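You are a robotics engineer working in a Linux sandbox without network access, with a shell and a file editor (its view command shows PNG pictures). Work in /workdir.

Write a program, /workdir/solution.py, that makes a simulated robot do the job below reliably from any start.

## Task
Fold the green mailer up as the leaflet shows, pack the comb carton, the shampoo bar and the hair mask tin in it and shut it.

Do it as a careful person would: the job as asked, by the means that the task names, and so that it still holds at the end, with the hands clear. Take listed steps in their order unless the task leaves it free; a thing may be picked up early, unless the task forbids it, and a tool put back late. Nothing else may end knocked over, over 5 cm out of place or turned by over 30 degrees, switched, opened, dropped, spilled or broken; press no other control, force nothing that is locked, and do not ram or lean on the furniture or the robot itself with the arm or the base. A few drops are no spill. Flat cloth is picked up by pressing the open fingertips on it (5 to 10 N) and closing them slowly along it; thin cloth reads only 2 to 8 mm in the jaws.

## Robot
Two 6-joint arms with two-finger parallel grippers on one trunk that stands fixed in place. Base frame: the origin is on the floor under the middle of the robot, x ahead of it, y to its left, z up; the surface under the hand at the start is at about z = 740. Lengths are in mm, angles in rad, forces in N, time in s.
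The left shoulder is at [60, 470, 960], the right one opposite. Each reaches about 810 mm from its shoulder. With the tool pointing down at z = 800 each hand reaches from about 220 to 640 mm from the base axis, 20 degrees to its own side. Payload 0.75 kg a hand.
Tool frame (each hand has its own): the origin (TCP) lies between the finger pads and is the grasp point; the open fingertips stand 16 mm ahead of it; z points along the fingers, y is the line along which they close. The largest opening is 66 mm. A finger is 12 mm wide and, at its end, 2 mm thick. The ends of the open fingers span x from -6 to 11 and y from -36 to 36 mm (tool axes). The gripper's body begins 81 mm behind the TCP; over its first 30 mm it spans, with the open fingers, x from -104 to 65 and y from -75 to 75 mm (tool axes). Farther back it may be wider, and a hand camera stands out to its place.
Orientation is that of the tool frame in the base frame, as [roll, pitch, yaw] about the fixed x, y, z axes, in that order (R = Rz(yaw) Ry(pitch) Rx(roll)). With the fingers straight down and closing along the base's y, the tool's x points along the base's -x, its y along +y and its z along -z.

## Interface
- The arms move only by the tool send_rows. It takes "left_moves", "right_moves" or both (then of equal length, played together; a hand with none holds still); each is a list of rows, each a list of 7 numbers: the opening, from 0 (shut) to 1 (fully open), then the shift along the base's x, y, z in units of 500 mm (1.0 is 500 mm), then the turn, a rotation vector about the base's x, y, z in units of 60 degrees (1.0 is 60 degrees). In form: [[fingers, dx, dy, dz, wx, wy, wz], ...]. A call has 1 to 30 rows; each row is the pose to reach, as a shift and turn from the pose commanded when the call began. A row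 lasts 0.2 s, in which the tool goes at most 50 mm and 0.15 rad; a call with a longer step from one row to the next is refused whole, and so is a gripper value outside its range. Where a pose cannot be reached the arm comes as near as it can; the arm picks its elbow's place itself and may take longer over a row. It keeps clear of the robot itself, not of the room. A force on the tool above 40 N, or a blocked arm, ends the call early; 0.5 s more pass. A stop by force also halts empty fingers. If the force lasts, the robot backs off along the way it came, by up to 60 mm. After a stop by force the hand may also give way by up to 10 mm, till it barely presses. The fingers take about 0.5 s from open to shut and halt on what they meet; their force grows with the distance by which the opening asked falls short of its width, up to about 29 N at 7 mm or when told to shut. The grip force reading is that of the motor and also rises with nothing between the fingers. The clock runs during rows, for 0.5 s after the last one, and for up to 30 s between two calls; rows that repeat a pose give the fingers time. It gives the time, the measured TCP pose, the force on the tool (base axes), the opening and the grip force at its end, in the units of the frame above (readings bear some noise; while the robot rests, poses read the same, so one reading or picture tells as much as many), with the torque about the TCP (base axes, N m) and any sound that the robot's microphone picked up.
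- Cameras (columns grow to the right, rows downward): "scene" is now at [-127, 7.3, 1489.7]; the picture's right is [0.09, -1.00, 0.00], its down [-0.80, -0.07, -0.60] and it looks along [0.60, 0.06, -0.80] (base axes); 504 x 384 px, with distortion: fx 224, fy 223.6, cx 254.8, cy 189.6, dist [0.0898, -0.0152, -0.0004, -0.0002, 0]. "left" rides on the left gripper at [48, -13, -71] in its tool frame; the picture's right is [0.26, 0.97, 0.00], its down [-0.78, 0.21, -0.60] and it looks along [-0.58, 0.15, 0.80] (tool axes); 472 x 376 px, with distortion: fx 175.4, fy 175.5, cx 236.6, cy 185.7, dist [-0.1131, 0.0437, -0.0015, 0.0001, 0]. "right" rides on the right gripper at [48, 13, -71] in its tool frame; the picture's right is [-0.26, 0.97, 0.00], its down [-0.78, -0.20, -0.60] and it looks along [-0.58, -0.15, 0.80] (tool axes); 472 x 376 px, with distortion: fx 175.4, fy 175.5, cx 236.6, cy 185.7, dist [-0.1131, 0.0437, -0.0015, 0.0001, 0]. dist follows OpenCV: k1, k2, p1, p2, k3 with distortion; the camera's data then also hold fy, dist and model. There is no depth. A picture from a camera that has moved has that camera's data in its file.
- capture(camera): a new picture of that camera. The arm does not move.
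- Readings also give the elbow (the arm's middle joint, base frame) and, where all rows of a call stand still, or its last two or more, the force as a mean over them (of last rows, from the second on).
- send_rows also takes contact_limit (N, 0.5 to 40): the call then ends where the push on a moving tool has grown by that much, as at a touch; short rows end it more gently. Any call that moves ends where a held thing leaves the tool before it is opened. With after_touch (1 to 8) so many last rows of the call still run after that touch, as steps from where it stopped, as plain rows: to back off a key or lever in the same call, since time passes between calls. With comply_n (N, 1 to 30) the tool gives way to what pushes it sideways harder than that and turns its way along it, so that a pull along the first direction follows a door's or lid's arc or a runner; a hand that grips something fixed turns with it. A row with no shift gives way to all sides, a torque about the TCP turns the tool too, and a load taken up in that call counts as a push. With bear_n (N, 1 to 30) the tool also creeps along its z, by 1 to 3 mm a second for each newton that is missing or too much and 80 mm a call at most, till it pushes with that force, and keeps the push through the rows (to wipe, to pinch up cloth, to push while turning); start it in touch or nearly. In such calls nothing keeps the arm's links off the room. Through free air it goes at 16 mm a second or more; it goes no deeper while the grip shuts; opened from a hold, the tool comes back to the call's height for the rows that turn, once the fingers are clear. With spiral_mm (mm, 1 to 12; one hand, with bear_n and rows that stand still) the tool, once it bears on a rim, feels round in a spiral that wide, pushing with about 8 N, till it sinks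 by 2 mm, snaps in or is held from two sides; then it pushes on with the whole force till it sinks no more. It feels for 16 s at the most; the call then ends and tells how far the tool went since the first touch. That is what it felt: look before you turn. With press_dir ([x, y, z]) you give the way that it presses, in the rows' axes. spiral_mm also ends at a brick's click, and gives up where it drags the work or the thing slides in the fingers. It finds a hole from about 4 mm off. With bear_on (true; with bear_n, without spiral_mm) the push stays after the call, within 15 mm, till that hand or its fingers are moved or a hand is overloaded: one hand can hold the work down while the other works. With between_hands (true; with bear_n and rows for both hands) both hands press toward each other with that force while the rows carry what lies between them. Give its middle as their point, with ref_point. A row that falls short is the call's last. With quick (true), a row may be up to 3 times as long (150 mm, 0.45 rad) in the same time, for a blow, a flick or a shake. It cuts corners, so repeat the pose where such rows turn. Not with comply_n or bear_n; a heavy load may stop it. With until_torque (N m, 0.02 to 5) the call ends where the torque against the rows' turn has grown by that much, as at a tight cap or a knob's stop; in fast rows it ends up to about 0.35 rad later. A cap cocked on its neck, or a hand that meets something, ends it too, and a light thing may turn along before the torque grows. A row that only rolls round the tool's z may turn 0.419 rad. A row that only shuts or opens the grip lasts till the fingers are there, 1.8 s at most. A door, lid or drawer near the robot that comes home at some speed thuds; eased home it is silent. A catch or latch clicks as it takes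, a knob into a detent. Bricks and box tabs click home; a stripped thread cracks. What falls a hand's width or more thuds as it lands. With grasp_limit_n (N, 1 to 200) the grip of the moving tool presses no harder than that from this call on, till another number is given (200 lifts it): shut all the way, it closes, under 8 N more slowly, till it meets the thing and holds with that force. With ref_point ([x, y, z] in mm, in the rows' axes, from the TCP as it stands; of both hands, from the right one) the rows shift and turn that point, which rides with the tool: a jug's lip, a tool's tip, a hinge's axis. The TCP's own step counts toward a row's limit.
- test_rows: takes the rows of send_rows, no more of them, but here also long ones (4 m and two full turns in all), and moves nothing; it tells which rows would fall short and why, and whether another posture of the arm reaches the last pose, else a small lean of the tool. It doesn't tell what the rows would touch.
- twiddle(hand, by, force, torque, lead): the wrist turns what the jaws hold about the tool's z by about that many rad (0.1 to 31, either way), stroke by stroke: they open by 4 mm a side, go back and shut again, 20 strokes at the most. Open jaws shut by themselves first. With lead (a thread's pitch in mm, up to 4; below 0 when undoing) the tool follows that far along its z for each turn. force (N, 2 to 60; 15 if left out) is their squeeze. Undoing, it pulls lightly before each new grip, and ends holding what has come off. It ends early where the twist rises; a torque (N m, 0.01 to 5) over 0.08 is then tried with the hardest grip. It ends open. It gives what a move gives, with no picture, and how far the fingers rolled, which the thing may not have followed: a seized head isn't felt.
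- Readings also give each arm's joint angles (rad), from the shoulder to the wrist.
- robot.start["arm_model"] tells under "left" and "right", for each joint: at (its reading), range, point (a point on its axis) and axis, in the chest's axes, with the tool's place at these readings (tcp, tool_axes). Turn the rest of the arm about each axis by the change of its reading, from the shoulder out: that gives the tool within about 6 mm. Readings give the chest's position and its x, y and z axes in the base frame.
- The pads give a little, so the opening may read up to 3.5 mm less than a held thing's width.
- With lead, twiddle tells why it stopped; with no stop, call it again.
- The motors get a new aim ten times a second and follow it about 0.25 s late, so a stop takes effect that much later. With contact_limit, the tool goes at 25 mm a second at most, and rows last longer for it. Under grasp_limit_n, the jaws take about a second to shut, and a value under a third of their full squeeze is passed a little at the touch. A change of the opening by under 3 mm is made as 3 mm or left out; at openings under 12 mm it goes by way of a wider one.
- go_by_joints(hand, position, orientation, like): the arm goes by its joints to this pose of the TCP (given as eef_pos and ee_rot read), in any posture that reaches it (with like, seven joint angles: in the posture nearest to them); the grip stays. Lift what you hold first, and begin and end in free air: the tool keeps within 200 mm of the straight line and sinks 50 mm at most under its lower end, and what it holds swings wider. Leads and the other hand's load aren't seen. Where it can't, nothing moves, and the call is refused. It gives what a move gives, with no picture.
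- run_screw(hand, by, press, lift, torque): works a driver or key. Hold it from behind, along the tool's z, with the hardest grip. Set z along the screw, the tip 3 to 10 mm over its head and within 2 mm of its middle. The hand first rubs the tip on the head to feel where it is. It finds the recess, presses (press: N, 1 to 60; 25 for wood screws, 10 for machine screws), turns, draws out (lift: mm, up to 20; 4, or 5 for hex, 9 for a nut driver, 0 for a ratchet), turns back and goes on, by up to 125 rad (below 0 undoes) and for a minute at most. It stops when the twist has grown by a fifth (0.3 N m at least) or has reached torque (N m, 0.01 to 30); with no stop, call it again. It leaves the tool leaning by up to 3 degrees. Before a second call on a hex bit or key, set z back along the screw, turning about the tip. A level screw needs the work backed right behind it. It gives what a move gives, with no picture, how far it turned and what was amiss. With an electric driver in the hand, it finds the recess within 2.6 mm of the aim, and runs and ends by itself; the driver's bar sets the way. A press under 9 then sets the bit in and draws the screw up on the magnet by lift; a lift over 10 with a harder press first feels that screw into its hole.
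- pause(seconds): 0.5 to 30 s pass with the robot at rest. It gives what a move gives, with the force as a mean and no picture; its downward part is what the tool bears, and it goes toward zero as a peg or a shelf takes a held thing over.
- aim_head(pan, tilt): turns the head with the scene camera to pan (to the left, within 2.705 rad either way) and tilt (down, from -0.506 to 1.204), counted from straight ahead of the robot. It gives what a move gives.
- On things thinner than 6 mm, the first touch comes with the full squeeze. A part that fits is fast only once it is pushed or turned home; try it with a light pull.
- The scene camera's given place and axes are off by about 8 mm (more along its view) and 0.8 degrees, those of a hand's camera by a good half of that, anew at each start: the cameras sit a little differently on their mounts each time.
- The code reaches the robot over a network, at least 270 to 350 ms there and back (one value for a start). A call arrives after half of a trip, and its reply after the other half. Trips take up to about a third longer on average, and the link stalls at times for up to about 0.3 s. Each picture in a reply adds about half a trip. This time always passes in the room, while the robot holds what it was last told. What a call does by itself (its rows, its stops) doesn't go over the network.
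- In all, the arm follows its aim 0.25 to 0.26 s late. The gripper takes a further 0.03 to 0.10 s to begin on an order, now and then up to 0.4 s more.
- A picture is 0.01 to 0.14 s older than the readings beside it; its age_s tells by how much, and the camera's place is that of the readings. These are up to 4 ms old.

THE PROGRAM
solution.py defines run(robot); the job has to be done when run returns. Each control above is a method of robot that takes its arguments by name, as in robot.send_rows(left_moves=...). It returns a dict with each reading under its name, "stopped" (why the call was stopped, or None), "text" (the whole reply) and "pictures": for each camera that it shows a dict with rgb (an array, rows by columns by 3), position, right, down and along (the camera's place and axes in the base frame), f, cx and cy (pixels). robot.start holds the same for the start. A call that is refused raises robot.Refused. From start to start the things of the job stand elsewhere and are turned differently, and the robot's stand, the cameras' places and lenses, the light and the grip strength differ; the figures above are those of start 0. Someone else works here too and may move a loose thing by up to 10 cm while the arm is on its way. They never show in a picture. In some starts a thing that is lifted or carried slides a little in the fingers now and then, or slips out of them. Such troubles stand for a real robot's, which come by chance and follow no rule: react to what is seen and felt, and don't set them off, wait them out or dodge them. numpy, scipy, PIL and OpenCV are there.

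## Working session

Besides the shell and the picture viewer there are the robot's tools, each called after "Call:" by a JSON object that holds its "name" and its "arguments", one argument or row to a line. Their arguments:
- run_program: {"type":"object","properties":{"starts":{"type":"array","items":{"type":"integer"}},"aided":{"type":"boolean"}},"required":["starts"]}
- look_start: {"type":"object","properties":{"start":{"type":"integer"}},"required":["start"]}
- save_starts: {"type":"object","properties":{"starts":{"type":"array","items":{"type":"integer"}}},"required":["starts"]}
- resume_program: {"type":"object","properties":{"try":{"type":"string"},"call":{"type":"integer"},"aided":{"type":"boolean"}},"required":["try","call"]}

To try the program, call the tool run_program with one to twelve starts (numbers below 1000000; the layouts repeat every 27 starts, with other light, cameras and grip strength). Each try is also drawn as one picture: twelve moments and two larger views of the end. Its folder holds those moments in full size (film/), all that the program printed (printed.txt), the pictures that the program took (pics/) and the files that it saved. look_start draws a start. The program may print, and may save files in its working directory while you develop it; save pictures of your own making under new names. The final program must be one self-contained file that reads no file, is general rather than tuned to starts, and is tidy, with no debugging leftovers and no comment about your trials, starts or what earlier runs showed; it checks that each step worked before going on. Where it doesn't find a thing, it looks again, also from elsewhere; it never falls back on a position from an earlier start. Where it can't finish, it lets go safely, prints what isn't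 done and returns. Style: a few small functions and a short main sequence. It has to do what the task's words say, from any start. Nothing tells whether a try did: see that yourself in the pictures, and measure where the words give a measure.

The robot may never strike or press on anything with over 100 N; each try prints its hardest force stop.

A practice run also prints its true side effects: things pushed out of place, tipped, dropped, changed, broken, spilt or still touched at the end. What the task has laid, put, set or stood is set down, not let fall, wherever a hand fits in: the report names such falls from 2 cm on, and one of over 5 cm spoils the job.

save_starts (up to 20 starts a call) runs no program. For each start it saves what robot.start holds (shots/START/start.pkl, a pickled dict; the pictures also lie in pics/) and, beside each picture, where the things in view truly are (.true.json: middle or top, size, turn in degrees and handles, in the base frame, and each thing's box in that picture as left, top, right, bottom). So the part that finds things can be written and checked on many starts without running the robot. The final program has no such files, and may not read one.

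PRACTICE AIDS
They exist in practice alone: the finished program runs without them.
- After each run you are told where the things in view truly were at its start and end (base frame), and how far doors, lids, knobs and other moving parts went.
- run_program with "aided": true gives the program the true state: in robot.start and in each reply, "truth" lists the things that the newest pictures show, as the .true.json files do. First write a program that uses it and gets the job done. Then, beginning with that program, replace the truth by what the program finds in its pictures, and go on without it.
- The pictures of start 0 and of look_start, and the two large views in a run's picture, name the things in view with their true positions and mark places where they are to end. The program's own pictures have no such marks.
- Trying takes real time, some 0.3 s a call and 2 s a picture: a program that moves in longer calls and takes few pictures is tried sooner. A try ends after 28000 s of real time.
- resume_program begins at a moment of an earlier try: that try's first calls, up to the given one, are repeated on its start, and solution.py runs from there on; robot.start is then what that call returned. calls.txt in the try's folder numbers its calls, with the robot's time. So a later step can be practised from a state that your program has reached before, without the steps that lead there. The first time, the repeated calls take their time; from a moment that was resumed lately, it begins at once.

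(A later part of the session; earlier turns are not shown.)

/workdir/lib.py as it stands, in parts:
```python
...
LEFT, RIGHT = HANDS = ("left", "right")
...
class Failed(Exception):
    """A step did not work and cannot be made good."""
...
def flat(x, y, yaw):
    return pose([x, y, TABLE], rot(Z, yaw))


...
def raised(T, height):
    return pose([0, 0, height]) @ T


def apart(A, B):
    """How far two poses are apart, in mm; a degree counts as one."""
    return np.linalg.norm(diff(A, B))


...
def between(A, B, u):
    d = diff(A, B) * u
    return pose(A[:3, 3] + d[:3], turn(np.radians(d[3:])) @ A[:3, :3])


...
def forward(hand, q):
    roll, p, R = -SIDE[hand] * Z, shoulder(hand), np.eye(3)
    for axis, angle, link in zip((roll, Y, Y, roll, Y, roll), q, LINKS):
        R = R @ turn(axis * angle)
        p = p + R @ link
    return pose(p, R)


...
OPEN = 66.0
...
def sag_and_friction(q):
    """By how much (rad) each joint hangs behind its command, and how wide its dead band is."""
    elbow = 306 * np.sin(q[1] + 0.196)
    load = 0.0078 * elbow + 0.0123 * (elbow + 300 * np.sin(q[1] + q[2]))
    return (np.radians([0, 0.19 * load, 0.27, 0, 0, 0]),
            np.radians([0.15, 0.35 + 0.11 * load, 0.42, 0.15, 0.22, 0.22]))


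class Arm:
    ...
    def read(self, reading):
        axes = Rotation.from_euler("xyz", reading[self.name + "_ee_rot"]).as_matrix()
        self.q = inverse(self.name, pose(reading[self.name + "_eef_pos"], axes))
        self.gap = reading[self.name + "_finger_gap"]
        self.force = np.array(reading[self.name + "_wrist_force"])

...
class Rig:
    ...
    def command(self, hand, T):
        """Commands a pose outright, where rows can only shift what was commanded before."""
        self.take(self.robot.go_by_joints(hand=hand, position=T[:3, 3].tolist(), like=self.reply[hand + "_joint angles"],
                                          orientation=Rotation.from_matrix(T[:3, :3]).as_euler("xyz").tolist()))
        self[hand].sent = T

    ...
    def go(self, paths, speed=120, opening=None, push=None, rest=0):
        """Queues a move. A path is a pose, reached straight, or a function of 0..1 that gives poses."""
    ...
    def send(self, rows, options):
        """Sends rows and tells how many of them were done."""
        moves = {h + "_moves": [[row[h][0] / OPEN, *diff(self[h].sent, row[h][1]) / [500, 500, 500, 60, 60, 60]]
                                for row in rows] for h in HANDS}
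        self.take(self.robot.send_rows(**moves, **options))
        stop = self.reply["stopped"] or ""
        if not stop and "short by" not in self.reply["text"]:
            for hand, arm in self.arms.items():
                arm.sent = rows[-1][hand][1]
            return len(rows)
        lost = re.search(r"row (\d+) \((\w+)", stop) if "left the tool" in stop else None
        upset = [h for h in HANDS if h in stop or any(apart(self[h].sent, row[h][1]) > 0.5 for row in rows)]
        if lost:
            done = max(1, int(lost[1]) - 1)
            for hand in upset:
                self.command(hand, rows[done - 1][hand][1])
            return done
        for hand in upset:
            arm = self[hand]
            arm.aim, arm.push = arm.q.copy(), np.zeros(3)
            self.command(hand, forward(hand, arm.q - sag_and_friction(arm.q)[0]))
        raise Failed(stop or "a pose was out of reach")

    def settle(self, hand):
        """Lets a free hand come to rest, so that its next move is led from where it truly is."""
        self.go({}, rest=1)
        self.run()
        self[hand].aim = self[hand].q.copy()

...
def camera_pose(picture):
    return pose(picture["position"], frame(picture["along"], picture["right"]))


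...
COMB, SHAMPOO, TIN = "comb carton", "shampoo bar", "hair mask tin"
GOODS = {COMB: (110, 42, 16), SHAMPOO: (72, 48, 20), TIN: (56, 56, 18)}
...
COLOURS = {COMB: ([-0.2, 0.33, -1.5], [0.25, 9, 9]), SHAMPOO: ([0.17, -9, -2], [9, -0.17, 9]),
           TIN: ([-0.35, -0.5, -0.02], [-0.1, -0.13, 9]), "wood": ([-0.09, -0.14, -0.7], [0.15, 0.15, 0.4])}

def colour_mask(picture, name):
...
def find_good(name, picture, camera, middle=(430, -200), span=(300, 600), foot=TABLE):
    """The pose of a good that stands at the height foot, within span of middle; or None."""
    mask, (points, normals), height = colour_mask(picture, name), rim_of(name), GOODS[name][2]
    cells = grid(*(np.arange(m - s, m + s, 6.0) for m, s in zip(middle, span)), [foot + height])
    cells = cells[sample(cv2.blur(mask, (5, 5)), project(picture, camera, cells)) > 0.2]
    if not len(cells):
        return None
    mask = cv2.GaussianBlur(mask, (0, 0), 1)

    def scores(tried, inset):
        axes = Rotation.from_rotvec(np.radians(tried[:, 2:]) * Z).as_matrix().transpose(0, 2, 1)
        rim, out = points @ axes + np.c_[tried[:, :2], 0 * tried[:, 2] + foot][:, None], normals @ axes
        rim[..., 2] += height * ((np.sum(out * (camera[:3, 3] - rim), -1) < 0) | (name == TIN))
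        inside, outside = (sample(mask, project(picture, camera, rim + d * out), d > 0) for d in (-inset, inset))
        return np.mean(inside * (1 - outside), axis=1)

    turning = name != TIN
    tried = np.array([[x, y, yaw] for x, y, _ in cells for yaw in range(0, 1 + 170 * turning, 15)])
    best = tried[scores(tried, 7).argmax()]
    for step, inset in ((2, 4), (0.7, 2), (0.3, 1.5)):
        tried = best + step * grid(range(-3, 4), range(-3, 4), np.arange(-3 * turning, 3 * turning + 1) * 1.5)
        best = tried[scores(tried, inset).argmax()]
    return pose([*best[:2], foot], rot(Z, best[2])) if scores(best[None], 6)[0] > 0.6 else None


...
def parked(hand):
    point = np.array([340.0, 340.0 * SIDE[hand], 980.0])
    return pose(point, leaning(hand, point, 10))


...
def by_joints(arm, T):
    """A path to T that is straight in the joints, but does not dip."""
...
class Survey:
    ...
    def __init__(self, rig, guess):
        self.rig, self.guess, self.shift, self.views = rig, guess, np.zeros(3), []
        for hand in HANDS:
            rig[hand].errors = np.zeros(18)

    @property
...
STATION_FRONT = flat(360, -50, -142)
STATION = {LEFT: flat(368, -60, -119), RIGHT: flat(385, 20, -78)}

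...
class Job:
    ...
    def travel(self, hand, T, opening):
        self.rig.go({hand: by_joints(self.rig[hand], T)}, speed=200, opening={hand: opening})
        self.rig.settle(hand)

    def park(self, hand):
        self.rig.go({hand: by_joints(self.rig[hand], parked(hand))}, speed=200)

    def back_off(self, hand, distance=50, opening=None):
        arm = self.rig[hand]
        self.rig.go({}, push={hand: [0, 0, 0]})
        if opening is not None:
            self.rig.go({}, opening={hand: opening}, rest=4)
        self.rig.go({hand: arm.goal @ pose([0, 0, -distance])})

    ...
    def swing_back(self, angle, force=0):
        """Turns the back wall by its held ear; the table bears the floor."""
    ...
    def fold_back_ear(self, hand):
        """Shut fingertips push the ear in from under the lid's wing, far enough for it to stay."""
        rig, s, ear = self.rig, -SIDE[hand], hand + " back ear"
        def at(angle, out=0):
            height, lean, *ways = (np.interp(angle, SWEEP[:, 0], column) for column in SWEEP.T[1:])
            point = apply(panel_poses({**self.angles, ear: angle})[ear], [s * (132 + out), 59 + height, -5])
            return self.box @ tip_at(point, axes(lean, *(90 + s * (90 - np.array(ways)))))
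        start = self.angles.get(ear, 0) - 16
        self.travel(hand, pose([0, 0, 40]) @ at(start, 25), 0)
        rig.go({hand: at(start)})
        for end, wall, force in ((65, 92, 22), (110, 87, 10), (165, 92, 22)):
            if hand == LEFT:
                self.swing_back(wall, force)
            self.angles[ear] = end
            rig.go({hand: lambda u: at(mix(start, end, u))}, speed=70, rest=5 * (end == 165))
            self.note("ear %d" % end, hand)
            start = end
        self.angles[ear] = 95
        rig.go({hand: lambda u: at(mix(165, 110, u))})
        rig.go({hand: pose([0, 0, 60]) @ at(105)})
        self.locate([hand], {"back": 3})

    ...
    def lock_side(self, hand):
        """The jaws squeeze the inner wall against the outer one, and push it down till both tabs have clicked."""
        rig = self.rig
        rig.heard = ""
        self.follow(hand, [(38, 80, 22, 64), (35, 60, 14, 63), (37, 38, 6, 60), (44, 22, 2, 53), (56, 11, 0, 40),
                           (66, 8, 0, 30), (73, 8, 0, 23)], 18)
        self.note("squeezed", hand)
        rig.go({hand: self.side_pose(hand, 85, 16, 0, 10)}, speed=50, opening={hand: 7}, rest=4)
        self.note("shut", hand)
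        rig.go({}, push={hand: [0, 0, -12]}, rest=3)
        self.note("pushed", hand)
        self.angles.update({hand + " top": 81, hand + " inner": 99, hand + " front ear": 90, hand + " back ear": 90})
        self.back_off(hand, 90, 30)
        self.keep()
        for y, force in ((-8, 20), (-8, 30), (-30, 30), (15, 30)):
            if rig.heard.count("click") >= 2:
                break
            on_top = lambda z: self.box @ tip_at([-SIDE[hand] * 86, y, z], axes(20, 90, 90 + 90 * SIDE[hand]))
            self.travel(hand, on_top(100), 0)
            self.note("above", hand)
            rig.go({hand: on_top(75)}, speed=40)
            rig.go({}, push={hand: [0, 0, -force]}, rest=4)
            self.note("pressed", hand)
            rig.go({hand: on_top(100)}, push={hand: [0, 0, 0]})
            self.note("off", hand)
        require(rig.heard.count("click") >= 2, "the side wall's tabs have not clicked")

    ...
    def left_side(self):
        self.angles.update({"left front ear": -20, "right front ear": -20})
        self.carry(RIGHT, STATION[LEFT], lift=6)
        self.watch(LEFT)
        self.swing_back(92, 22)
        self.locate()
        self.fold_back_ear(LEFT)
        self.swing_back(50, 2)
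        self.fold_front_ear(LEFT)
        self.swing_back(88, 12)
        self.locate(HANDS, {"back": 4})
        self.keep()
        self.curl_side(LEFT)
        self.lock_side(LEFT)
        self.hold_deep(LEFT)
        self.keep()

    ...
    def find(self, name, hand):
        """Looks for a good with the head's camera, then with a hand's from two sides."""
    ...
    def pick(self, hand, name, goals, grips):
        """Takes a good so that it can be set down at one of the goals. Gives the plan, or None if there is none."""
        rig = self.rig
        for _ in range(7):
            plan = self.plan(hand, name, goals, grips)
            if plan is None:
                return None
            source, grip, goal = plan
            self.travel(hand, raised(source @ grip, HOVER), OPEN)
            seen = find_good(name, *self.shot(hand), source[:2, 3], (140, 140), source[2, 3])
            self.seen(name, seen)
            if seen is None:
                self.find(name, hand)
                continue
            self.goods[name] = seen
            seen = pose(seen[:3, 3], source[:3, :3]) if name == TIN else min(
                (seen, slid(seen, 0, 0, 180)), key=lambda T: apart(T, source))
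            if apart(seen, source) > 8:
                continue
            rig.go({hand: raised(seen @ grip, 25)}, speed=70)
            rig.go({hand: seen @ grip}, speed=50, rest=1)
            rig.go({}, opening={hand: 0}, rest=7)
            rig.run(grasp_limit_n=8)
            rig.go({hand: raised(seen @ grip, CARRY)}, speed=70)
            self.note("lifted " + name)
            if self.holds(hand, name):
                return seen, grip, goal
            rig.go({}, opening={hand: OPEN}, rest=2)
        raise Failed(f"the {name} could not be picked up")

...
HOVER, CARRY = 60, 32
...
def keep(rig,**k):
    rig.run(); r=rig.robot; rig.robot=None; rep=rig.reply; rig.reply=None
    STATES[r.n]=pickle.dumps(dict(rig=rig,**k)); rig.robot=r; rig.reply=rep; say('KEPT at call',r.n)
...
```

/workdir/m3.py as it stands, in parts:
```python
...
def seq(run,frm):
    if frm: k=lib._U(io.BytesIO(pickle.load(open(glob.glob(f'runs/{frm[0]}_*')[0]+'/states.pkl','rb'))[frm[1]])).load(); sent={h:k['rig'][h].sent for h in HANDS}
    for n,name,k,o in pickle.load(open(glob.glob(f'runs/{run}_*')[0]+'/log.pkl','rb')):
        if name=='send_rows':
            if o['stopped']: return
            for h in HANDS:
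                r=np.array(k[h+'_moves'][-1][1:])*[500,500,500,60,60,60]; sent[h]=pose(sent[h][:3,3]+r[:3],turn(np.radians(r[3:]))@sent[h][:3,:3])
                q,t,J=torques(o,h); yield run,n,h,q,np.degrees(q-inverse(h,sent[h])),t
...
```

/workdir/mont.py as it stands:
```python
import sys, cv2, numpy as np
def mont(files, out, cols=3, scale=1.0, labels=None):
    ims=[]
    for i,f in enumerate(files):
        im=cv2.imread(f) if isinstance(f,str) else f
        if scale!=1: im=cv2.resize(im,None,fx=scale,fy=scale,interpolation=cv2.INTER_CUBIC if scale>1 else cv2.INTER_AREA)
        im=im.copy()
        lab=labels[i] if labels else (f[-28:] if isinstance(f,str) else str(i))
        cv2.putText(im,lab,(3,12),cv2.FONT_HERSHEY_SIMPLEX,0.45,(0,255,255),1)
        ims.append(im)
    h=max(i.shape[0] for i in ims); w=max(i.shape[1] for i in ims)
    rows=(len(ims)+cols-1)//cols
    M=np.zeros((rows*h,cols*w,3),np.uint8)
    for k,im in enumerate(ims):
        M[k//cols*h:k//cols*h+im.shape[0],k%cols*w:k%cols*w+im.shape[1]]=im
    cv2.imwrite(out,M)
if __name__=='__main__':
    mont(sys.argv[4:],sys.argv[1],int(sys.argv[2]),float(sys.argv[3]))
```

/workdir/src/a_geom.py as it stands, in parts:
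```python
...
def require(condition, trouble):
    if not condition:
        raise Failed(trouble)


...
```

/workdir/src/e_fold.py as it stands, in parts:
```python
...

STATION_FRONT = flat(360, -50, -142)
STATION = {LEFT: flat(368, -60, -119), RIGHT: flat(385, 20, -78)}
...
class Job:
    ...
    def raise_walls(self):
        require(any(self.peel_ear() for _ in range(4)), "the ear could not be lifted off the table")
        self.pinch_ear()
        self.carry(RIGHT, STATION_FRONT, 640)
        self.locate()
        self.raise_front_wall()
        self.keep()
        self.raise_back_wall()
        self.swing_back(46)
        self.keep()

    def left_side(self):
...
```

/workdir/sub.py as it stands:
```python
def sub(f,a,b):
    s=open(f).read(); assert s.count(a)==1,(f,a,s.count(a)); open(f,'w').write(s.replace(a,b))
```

```bash
cd /workdir; for s in 101 102 105; do grep '^   \[[0-9]*\] \[' runs/063_start$s/printed.txt | tail -n 2 | cut -c1-420; done; sed 's/ | /|/g; s/  */ /g; s/\[ /[/g' runs/063_start106/out.txt | tail -n 42 | cut -c1-190;  grep '^   \[[0-9]*\] \[' runs/063_start106/printed.txt | cut -c1-420; tail -n 9 runs/063_start104/out.txt | cut -c1-100
```

```text
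   [52] ['stopped in row 3 (right hand): the held thing left the tool; the commanded pose is now the measured one']
   [148] ["right hand out of reach, approached as far as the arm can: row 11 (row 11: the arm would meet the robot's body; short by 16.0 mm and 0.035 rad)"]
   [66] ['stopped in row 1 (left hand): the held thing left the tool; the commanded pose is now the measured one']
   [167] ["right hand out of reach, approached as far as the arm can: row 11 (row 11: the arm would meet the robot's body; short by 4.0 mm and 0.0 rad)"]
   [46] ['left hand out of reach, approached as far as the arm can: row 13 (row 13: the arm would meet the other arm; short by 4.0 mm and 0.017 rad)']
[80 220s] down comb carton box[377, -151, 742] -114 t0||l [-144 -129 5] e[0 -1 -2] F[2 -3 4] g41
 [83] comb carton moved [-0.3 -0.6] err[1.5 0.9] -1
[85 236s] lifted comb carton box[377, -148, 742] -114 t0||r [-143 -128 39] e[0 1 0] F[-1 -1 -8] g41
[87 244s] down comb carton box[377, -148, 742] -114 t0||r [573 229 6] e[0 0 -1] F[2 -3 5] g41
KEPT at call 90
 [93] moved [-2.4 -0.2 -0.9] sd[0.8 0.9 0.2] fit0.70 err[0.3 1. -0.9]
[94 261s] down box[377, -148, 742] -114 t0||r [117 88 1] e[0 0 2] F[11 2 24] g60
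[96 266s] peeled 50 box[379, -146, 742] -114 t0|rbe50|r [106 89 24] e[1 1 6] F[-19 -16 25] g49
 [99] moved [-3. 1.1 0.1] sd[0.9 1.1 0.3] fit0.72 err[0.4 0.2 -0.8] rbe 23~3(22)
[102 278s] under box[380, -146, 742] -114 t0|rbe21|r [120 89 16] e[0 1 0] F[-9 -2 8] g26
[104 281s] pinched box[379, -148, 742] -114 t0|rbe40|r [118 89 23] e[0 1 -2] F[9 -1 -13] g2
 [108] moved [-0.3 -1.4 0.3] sd[0.8 0.8 0.2] fit0.80 err[-0.3 0.8 -0. ]
[113 300s] lifted box[364, -48, 755] -141 t4|lfe1 rbe87 lid2|l [-17 -137 20] e[0 0 0] F[-6 7 8] g40|r [93 92 49] e[2 0 -2] F[6 6 -7] g2
 [117] moved [-1.3 1.3 -0.3] sd[1.4 0.9 0.3] fit0.89 err[-3.1 -0.2 -0.3] F 10~1(8) rbe 57~2(59)
 [120] moved [-1.2 2.5 -1.2] sd[1.5 1.3 0.3] fit0.78 err[-2.5 -0.3 -0.5] F 70~2(66)
KEPT at call 120
[122 318s] over box[377, -54, 741] -144 t0|F147 lfe-27 rfe-27 lbe1 rbe59 lw1|l [-19 -3 42] e[1 -1 2] F[-13 18 14] g22|r [-10 46 3] e[1 5 1] F[5 0 14] g0
 [125] moved [2.7 5.9 -0.7] sd[0.9 0.8 0.2] fit0.88 err[0.8 1.4 -0.2] F 79~1(80) lfe -11~2(-11) rfe 0~8(-11)
KEPT at call 125
 [128] moved [-0.7 1. 0.1] sd[1. 0.8 0.3] fit0.94 err[0. 2.4 -0.1] rbe 58~1(59)
[131 335s] pinched box[376, -53, 741] -144 t0|F79 lfe-10 rfe-10 rbe90|l [-51 -116 113] e[1 0 1] F[0 0 0] g22|r [90 66 40] e[0 0 1] F[-13 -6 8] g2
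[134 339s] back 45 box[377, -51, 742] -143 t0|F79 B43 lfe-10 rfe-10 rbe89|l [-51 -116 113] e[1 0 1] F[0 -1 -1] g22|r [88 38 36] e[-2 0 3] F[-1 -4 -4] g2
[137 342s] back 70 box[378, -52, 742] -144 t0|F79 B68 lfe-10 rfe-10 rbe89|l [-51 -116 113] e[1 0 1] F[0 0 -1] g22|r [88 25 25] e[-2 -1 4] F[-7 -10 13] g2
[140 345s] back 92 box[378, -52, 742] -144 t0|F79 B92 lfe-10 rfe-10 rbe89 lw1|l [-51 -116 113] e[1 0 1] F[0 -1 0] g22|r [89 18 9] e[-1 -3 2] F[-6 -10 15] g2
KEPT at call 141
 [146] moved [-2.9 4. -1.5] sd[0.6 0.7 0.2] fit0.62 err[-0.3 1.1 -0.9]
[149 372s] ear 65 box[379, -56, 742] -120 t0|B92 lfe-10 rfe-10 lbe66 rbe88 lw1|l [-116 24 37] e[-2 2 2] F[13 -10 -8] g0|r [92 20 8] e[0 1 3] F[-3 -6 29] g2
[151 375s] ear 110 box[378, -57, 742] -120 t0|B92 lfe-10 rfe-10 lbe96 rbe87 lw1|l [-99 25 41] e[-17 5 0] F[-6 20 6] g0|r [93 20 8] e[0 0 -1] F[0 1 14] g2
[153 380s] ear 165 box[378, -57, 742] -120 t0|F79 B92 rfe-10 lbe165 rbe88 lw1|l [-50 39 38] e[1 -2 -3] F[-7 14 6] g0|r [93 21 7] e[1 1 2] F[1 1 29] g2
 [155] moved [-1.7 -1. 0.3] sd[1. 1.2 0.3] fit0.68 err[-2.6 1. -0.6] B 91~0(92)
 [160] moved [1.1 0.7 -0.1] sd[0.7 0.7 0.2] fit0.78 err[-0.6 2.2 -0.7] lfe -17~5(-11) F 79~0(79)
[162 404s] pinched box[378, -56, 742] -120 t0|F78 B52 lfe-16 rfe-10 rbe88|l [-127 -80 48] e[0 -1 -2] F[-4 4 4] g2|r [92 33 31] e[-1 0 0] F[4 3 0] g2
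[164 408s] ear 45 box[379, -56, 742] -121 t0|B52 lfe43 rfe-10 lbe90 rbe88|l [-118 -41 57] e[-1 0 0] F[-6 8 -2] g2|r [92 33 31] e[-1 1 0] F[2 3 1] g2
[166 412s] ear 100 box[378, -57, 742] -120 t0|F79 B52 lfe99 rfe-10 lbe90 rbe88|l [-84 -31 59] e[-1 0 0] F[2 -1 -1] g2|r [93 33 31] e[-1 1 1] F[3 2 1] g2
[168 415s] ear 140 box[379, -57, 742] -120 t1|F79 B52 lfe139 rfe-10 lbe90 rbe88|l [-61 -44 56] e[-1 0 0] F[1 -1 -1] g2|r [93 33 31] e[0 1 1] F[2 1 1] g2
[170 419s] ear 162 box[379, -57, 742] -121 t0|F75 B52 lfe153 rfe-10 lbe90 rbe88|l [-57 -54 55] e[-4 2 1] F[1 1 -4] g3|r [92 33 31] e[-1 0 1] F[0 0 0] g2
[172 425s] done box[380, -57, 742] -121 t0|F77 B52 lfe86 rfe-10 lbe90 rbe88|l [-94 -30 102] e[0 1 -1] F[-1 2 -8] g14|r [93 34 31] e[0 1 1] F[1 0 0] g2
 [175] moved [0.3 1.8 -1. ] sd[0.8 0.7 0.2] fit0.59 err[-1.1 1.2 -0.7] B 91~1(92)
KEPT at call 175
[178 439s] under box[379, -60, 741] -122 t0|F78 B92 rfe-10 rbe87 LO9 LT7 LI6|l [-231 -9 27] e[-6 1 0] F[19 -6 -9] g0|r [96 20 8] e[3 0 0] F[-8 -13 17] g2
[180 444s] outer box[378, -62, 746] -121 t3|B92 lfe86 rfe-10 lbe90 rbe89 LO72 LT-5 LI-6 RO3 lw1|l [-106 -6 52] e[-12 4 -2] F[-7 13 5] g0|r [97 21 7] e[4 1 -1] F[-5 -8 13] g2
EXC stopped in row 21 (left hand): the force on the tool passed its limit at 40 N (the reading [('left_side', 1233), ('curl_side', 1078), ('_note', 1569), ('tell', 1533), ('run', 303), ('sen
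   [181] ['stops so far: 1, the hardest at 40 N', 'stopped in row 21 (left hand): the force on the tool passed its limit at 40 N (the readings are from after the stop); the commanded pose is now the measured one']
[71 195s] down shampoo bar box[326, -112, 742] -129 t0 |  | r [316 451   6] e[ 1 -1 -1] F[ 2 -1  4] 
   [75] comb carton NOT SEEN
   [78] comb carton NOT SEEN
   [81] comb carton NOT SEEN
   [84] comb carton NOT SEEN
   [87] comb carton NOT SEEN
   [90] comb carton NOT SEEN
   [93] comb carton NOT SEEN
EXC the comb carton could not be picked up [('set_aside', 1415), ('shift', 1360), ('pick', 1342)]
```

```bash
cd /workdir; d=runs/063_start104; ls $d/pics/*.png | tail -4; python3 mont.py v/a.png 2 1.3 $(ls $d/pics/*.png | tail -2)
```

```text
runs/063_start104/pics/112_left.png
runs/063_start104/pics/113_scene.png
runs/063_start104/pics/115_left.png
runs/063_start104/pics/116_scene.png
```

View /workdir/v/a.png

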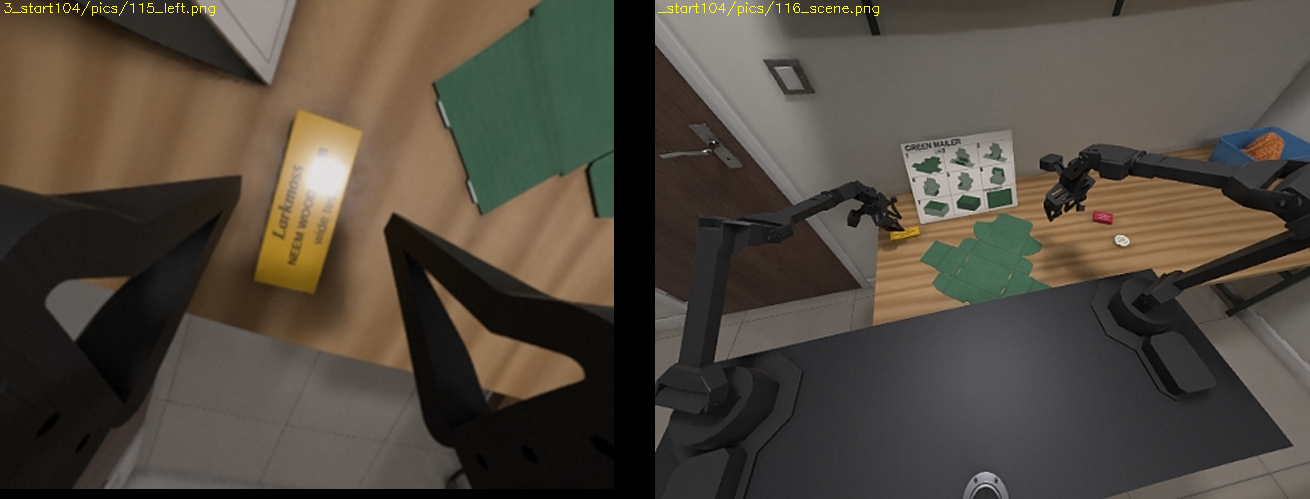

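```bash
cd /workdir; cat > t.py <<'EOF'
from lib import *
import json
def load(f):
    p=json.load(open(f[:-4]+'.json')); p['rgb']=cv2.imread(f)[...,::-1].copy(); return p
p=load('runs/063_start104/pics/115_left.png')
r,g,b=np.log(cv2.GaussianBlur(p["rgb"].astype(np.float32),(0,0),0.7)+8).transpose(2,0,1)
c=np.stack([r-g,g-b,g],-1); w=np.median(c[(c>[.15,.2,4.1]).all(-1)&(g-b<.65)],axis=0); print(w); c-=w
np.set_printoptions(precision=2)
for k in range(3): print(c[90:180:10,215:300:7,k])
EOF
python3 t.py; cat t2.py | head -40
```

```text
[0.2 0.3 4.7]
[[-0.03 -0.03  0.   -0.   -0.01 -0.01 -0.02 -0.02 -0.02 -0.03 -0.02 -0.01  0.01]
 [-0.03 -0.01 -0.02 -0.03 -0.04 -0.04 -0.04 -0.03 -0.02 -0.01 -0.02  0.    0.01]
 [-0.05 -0.01 -0.05 -0.07 -0.09 -0.1  -0.09 -0.07 -0.05 -0.04 -0.02 -0.    0.01]
 [-0.08 -0.04 -0.08 -0.14 -0.18 -0.2  -0.17 -0.14 -0.09 -0.06 -0.03 -0.01 -0.01]
 [-0.04 -0.06 -0.14 -0.18 -0.22 -0.22 -0.22 -0.21 -0.05 -0.04 -0.03 -0.01 -0.01]
 [-0.03 -0.08 -0.14 -0.21 -0.22 -0.22 -0.23 -0.18 -0.07 -0.04 -0.03 -0.02 -0.  ]
 [-0.02 -0.08 -0.09 -0.15 -0.18 -0.2  -0.19 -0.09 -0.06 -0.03 -0.03 -0.   -0.01]
 [-0.   -0.06 -0.04 -0.1  -0.08 -0.11 -0.09 -0.05 -0.05 -0.03 -0.02 -0.02 -0.03]
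 [ 0.   -0.01 -0.02 -0.03 -0.03 -0.06 -0.02 -0.03 -0.02 -0.02 -0.02 -0.03 -0.  ]]
[[-0.05 -0.06  0.37  0.37  0.29  0.13 -0.09 -0.1  -0.06 -0.07 -0.07 -0.06 -0.04]
 [-0.06  0.03  0.26  0.19  0.14  0.12  0.14  0.16  0.21  0.04 -0.08 -0.05 -0.04]
 [-0.11  0.22  0.11  0.02 -0.03 -0.06 -0.04  0.01  0.09 -0.08 -0.1  -0.06 -0.04]
 [-0.16  0.1  -0.02 -0.12 -0.25 -0.27 -0.21 -0.13 -0.03 -0.15 -0.13 -0.1  -0.07]
 [ 0.01  0.03 -0.2  -0.23 -0.3  -0.3  -0.3  -0.27 -0.05 -0.12 -0.12 -0.1  -0.06]
 [ 0.16 -0.04 -0.17 -0.26 -0.29 -0.3  -0.3  -0.24 -0.17 -0.15 -0.11 -0.08 -0.03]
 [ 0.24 -0.12 -0.04 -0.2  -0.23 -0.26 -0.26 -0.09 -0.16 -0.13 -0.11 -0.07 -0.04]
 [ 0.23 -0.01  0.11 -0.13 -0.02 -0.14 -0.04 -0.14 -0.15 -0.12 -0.07 -0.05 -0.05]
 [ 0.38  0.27  0.22  0.11  0.16  0.01  0.16 -0.1  -0.12 -0.09 -0.08 -0.08  0.01]]
[[ 0.01 -0.05  0.28  0.32  0.31  0.09 -0.07 -0.04  0.02  0.12  0.13  0.04 -0.02]
 [-0.07 -0.46  0.35  0.37  0.4   0.41  0.41  0.39  0.36  0.17  0.08 -0.   -0.01]
 [-0.08  0.13  0.42  0.47  0.51  0.54  0.53  0.49  0.44  0.13  0.03 -0.01 -0.  ]
 [-0.06  0.42  0.5   0.61  0.69  0.68  0.69  0.62  0.5   0.09  0.06  0.03  0.04]
 [-0.18  0.47  0.45  0.71  0.75  0.75  0.76  0.74  0.11  0.02  0.08  0.06  0.04]
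 [ 0.29  0.38  0.52  0.74  0.76  0.75  0.76  0.72  0.09  0.04  0.06  0.08  0.07]
 [ 0.35  0.13  0.51  0.51  0.67  0.72  0.69  0.33  0.04  0.04  0.08  0.07  0.15]
 [ 0.05  0.07  0.42  0.25  0.51  0.43  0.52 -0.02  0.04  0.06  0.07  0.11  0.18]
 [ 0.01  0.23  0.25  0.19  0.37  0.21  0.27 -0.2  -0.03  0.04  0.09  0.19 -0.75]]
def main(rig,j):
    j.swing_back(75,2); j.fold_front_ear(LEFT)
```

```bash
cd /workdir; cat > /tmp/p3.py <<'EOF'
from sub import sub
W='src/c_wares.py'; F='src/e_fold.py'; P='src/f_pack.py'
sub(W,'''"wood": ([-0.09, -0.14, -0.7], [0.15, 0.15, 0.4])}''','''"wood": ([-0.09, -0.14, -0.7], [0.15, 0.15, 0.4]),
           "glare": ([-0.35, -0.5, 0.3], [9, 9, 9])}''')
sub(W,'''    mask = cv2.GaussianBlur(mask, (0, 0), 1)
''','''    if name != TIN:
        mask = np.maximum(mask, 0.85 * colour_mask(picture, "glare"))
    mask = cv2.GaussianBlur(mask, (0, 0), 1)
''')
sub(P,'''        for _ in range(7):
            plan = self.plan(hand, name, goals, grips)
            if plan is None:
                return None
            source, grip, goal = plan
            self.travel(hand, raised(source @ grip, HOVER), OPEN)
''','''        aside = 0
        for _ in range(7):
            plan = self.plan(hand, name, goals, grips)
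            if plan is None:
                self.park(hand)
                return None
            source, grip, goal = plan
            self.travel(hand, between(raised(source @ grip, HOVER), parked(hand), aside), OPEN)
''')
sub(P,'''                self.find(name, hand)
                continue
            self.goods[name] = seen
''','''                self.find(name, hand)
                aside = (aside + 0.1) % 0.3
                continue
            self.goods[name] = seen
''')
sub(P,'''            rig.go({hand: raised(seen @ grip, 25)}, speed=70)
''','''            rig.go({hand: by_joints(rig[hand], raised(seen @ grip, HOVER))})
            rig.go({hand: raised(seen @ grip, 25)}, speed=70)
''')
sub(F,'((65, 92, 22), (110, 87, 10), (165, 92, 22))','((65, 92, 22), (110, 82, 4), (165, 92, 22))')
sub(F,'self.swing_back(88, 12)','self.swing_back(80, 4)')
sub(F,'''        self.back_off(hand, 90, 30)
        self.keep()
''','''        self.back_off(hand, 90, 30)
        if hand == LEFT:
            self.swing_back(89, 9)
        self.keep()
''')
sub(F,'LEFT: flat(368, -60, -119)','LEFT: flat(382, -60, -119)')
s=open('src/b_arm.py').read()
a=s.index('        stop = self.reply["stopped"] or ""'); b=s.index('    def settle')
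s=s[:a]+'''        stop = self.reply["stopped"] or ""
        moved = [h for h in HANDS if h in stop or any(apart(self[h].sent, row[h][1]) > 0.5 for row in rows)]
        for hand in HANDS:
            self[hand].sent = rows[-1][hand][1]
        if "left the tool" in stop:
            done = max(1, int(re.search(r"row (\\d+)", stop)[1]) - 1)
            for hand in moved:
                self.command(hand, rows[done - 1][hand][1])
            return done
        if stop or "short by" in self.reply["text"]:
            for arm in map(self.arms.get, moved):
                arm.aim, arm.push = arm.q.copy(), np.zeros(3)
                self.command(arm.name, forward(arm.name, arm.q - sag_and_friction(arm.q)[0]))
            raise Failed(stop or "a pose was out of reach")
        return len(rows)

'''+s[b:]
s=s.replace('''        for hand in HANDS:
            self[hand].sent = rows[-1][hand][1]
''','''        for hand in HANDS:
            self[hand].sent = rows[-1][hand][1]
''')
open('src/b_arm.py','w').write(s)
EOF
python3 /tmp/p3.py; ./build.sh; cat > t.py <<'EOF'
from lib import *
import json,glob,pickle
def load(f):
    p=json.load(open(f[:-4]+'.json')); p['rgb']=cv2.imread(f)[...,::-1].copy(); return p
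p=load('runs/063_start104/pics/115_left.png'); print(p.keys())
G=find_good(COMB,p,camera_pose(p),(572,154),(140,140)); print(G[:3,3] if G is not None else None)
w=[]
for n in range(27):
    st=pickle.load(open(f'shots/{n}/start.pkl','rb')); p=st['pictures']['scene']; t=json.load(open(glob.glob(f'shots/{n}/pics/*scene.true.json')[0])); t={x['name']:x for x in (t if isinstance(t,list) else t['things'])}
    for g in GOODS:
        G=find_good(g,p,camera_pose(p))
        w.append(-1 if G is None else -2 if g not in t else int(np.hypot(*(G[:2,3]-t[g]['centre'][:2]))))
print(w)
EOF
python3 t.py; python3 dry.py e40.py L 3 | grep -v "^ *[0-9]*s [a-z 0-9]* {'[lr]\.[a-z]*-" | cut -c1-200
```

```text
dict_keys(['position', 'right', 'down', 'along', 'f', 'cx', 'cy', 'fy', 'dist', 'model', 'age_s', 'rgb'])
[566.4 155.  740. ]
[24, 20, 18, 22, 18, 18, 6, 6, 7, 18, 19, 18, -1, 1, 4, 4, 0, 4, 10, 8, 6, -1, 15, 13, 13, 14, 17, 7, 6, 10, 22, 22, 23, -1, 2, 3, 10, -1, 8, 12, 12, 11, 18, 14, 16, 14, 15, 14, 16, 18, 16, -1, 2, 6, 12, 13, 11, 10, 5, 10, -1, 20, 19, -1, 21, 20, -1, 4, 5, 12, 13, 9, -1, 14, 13, 13, 12, 13, 11, 8, 12]
  156s back 92 {'r.plat': 184, 'r.rail-front': 9, 'r.rail-right front ear': 10, 'r.mount-front': 5, 'r.mount-right front ear': 7, 'r.cam-lid': 0, 'r.cam-right wing': 0} 
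  158s keep {'r.plat': 189, 'r.fing-back': 0, 'r.fing-lid': 0, 'r.fing-right wing': 0, 'r.rail-lid': 0, 'r.rail-right wing': 0, 'r.body-lid': 0, 'r.body-tuck': 0, 'r.body-right wing': 2, 'r.cam-lid': 
  175s ear 65 {'r.plat': 194, 'r.fing-back': 0, 'r.fing-lid': 0, 'r.rail-lid': 10, 'r.rail-right wing': 5, 'r.cam-lid': 0, 'r.cam-tuck': 7, 'r.cam-right wing': 3, 'r.rail-front': 4, 'r.rail-right fron
  181s ear 165 {'r.plat': 194, 'hh': 26, 'r.rail-front': 4, 'r.rail-right front ear': 7, 'r.mount-front': 2, 'r.mount-right front ear': 1} 
  198s pinched {'r.plat': 194, 'hh': 28, 'r.fing-back': 0, 'r.fing-lid': 0, 'r.fing-right wing': 0, 'r.rail-lid': 0, 'r.rail-right wing': 1, 'r.body-lid': 0, 'r.body-tuck': 0, 'r.body-right wing': 0, 
  220s under {'l.low': 19} 
  232s squeezed {'hh': 29} 
  266s ear 65 {'r.plat': 191} 
  269s ear 165 {'hh': 24} 
  277s pinched {'hh': 27} 
  280s ear 45 {'hh': 28} 
  309s under {'r.low': 19, 'l.fing-front': 2} 
  320s squeezed {'hh': 28} 
  330s pressed {'hh': 28} 
  333s pressed {'hh': 28} 
  339s pressed {'hh': 25} 
3 rows time 555
```

```bash
cd /workdir; cat > /tmp/p4.py <<'EOF'
from sub import sub
sub('src/b_arm.py','''        if stop or "short by" in self.reply["text"]:
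            for arm in map(self.arms.get, moved):
                arm.aim, arm.push = arm.q.copy(), np.zeros(3)
                self.command(arm.name, forward(arm.name, arm.q - sag_and_friction(arm.q)[0]))
            raise Failed(stop or "a pose was out of reach")
''','''        short = [float(mm) for mm in re.findall(r"short by ([\\d.]+) mm", self.reply["text"])]
        for arm in map(self.arms.get, moved if stop or short else []):
            self.command(arm.name, forward(arm.name, arm.q - sag_and_friction(arm.q)[0]))
            if stop or max(short) > 18:
                arm.aim, arm.push = arm.q.copy(), np.zeros(3)
        require(not stop and max(short, default=0) <= 18, stop or "a pose was out of reach")
''')
sub('src/e_fold.py','flat(360, -50, -142)','flat(370, -50, -142)')
sub('src/e_fold.py','STATION_FRONT, 640)','STATION_FRONT, 645)')
EOF
python3 /tmp/p4.py; NOHIT=1; cat > e45.py <<'EOF'
NOHIT=1
def main(rig,j=None):
    j.raise_walls(); j.left_side()
EOF
python3 dry.py e45.py L 0 5 11 20 | cut -c1-150; ./build.sh e40.py
cat > an.py <<'EOF'
# an.py [RUN] : one compact story per start
import sys,glob,re
run=sys.argv[1] if len(sys.argv)>1 else sorted(glob.glob('runs/*'))[-1][5:8]
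def val(l,k):
    m=re.search(r'(?<![A-Za-z])'+k+r'(-?\d+)',l.split('|')[1] if '|' in l else ''); return m[1] if m else '_'
for d in sorted(glob.glob(f'runs/{run}_*')):
    try: L=open(d+'/out.txt').read().splitlines()
    except Exception: print(d,'no log'); continue
    o=[]; errs=[]; sh=[]
    for l in L:
        m=re.match(r'\[(\d+) (\d+)s\] (.*?) box',l)
        if m:
            lab=m[3]; keys={'peeled':'rbe','over':'F','back 92':'B F','ear 110':'lbe rbe','ear 165':'lbe rbe','done':'lfe rfe','outer':'LO RO B','pushed':'LT LI RT RI','off':'LT RT','tuck':'tuck','free':'lw rw','lid 66 124':'lid tuck','end':'lid tuck F lw rw'}
            k=keys.get(lab) or keys.get(lab.split()[0] if lab.startswith('peeled') else '')
            if lab=='over' and 'LO' in l: k=None
            if k: o.append(lab.replace(' ','')+':'+'/'.join(val(l,x) for x in k.split()))
            if lab.startswith('lid 15'): o.append(' '.join(re.findall(r'(?:comb|sham|hair)\[.*?\] t\d+',l)).replace('  ',' ').replace('[ ','['))
        m=re.search(r'\[(\d+)\] moved (\[.*?\]).*fit([\d.]+)(?: err(\[.*?\]))?',l)
        if m:
            f=lambda s:max(abs(float(x)) for x in s[1:-1].split())
            if float(m[3])<0.5 or f(m[2])>12 or (m[4] and f(m[4])>5): o.append('{%s mv%.0f fit%s err%s}'%(m[1],f(m[2]),m[3],'%.0f'%f(m[4]) if m[4] else '?'))
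        if 'NOT SEEN' in l or l.startswith('EXC'): o.append('\n  '+l.strip()[:260])
    extra=[l.strip()[:150] for l in open(d+'/printed.txt') if re.match(r'   \[\d+\] \[',l) and 'left the tool' not in l and 'heard: click' not in l]
    print(d[5:],' '.join(o),'kept',re.findall(r'KEPT at call (\d+)','\n'.join(L))[-4:],*extra[:4])
EOF
```

```text
   57s back 92 {'r.plat': 194} 
   76s ear 65 {'r.plat': 194} 
   82s ear 165 {'r.plat': 194, 'hh': 26} 
   99s pinched {'r.plat': 194, 'hh': 28} 
  122s under {'l.low': 19} 
  133s squeezed {'hh': 29} 
0 rows time 159
   57s back 92 {'r.plat': 194} 
   76s ear 65 {'r.plat': 194} 
   81s ear 165 {'r.plat': 194, 'hh': 26} 
   98s pinched {'r.plat': 194, 'hh': 28} 
  121s under {'l.low': 19} 
  132s squeezed {'hh': 29} 
5 rows time 158
   56s back 92 {'r.plat': 194} 
   75s ear 65 {'r.plat': 194} 
   81s ear 165 {'r.plat': 194, 'hh': 26} 
   98s pinched {'r.plat': 194, 'hh': 28} 
  121s under {'l.low': 19} 
  132s squeezed {'hh': 29} 
11 rows time 158
   55s back 92 {'r.plat': 194} 
   74s ear 65 {'r.plat': 194} 
   80s ear 165 {'r.plat': 194, 'hh': 26} 
   97s pinched {'r.plat': 194, 'hh': 28} 
  120s under {'l.low': 19} 
  131s squeezed {'hh': 29} 
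20 rows time 157
```

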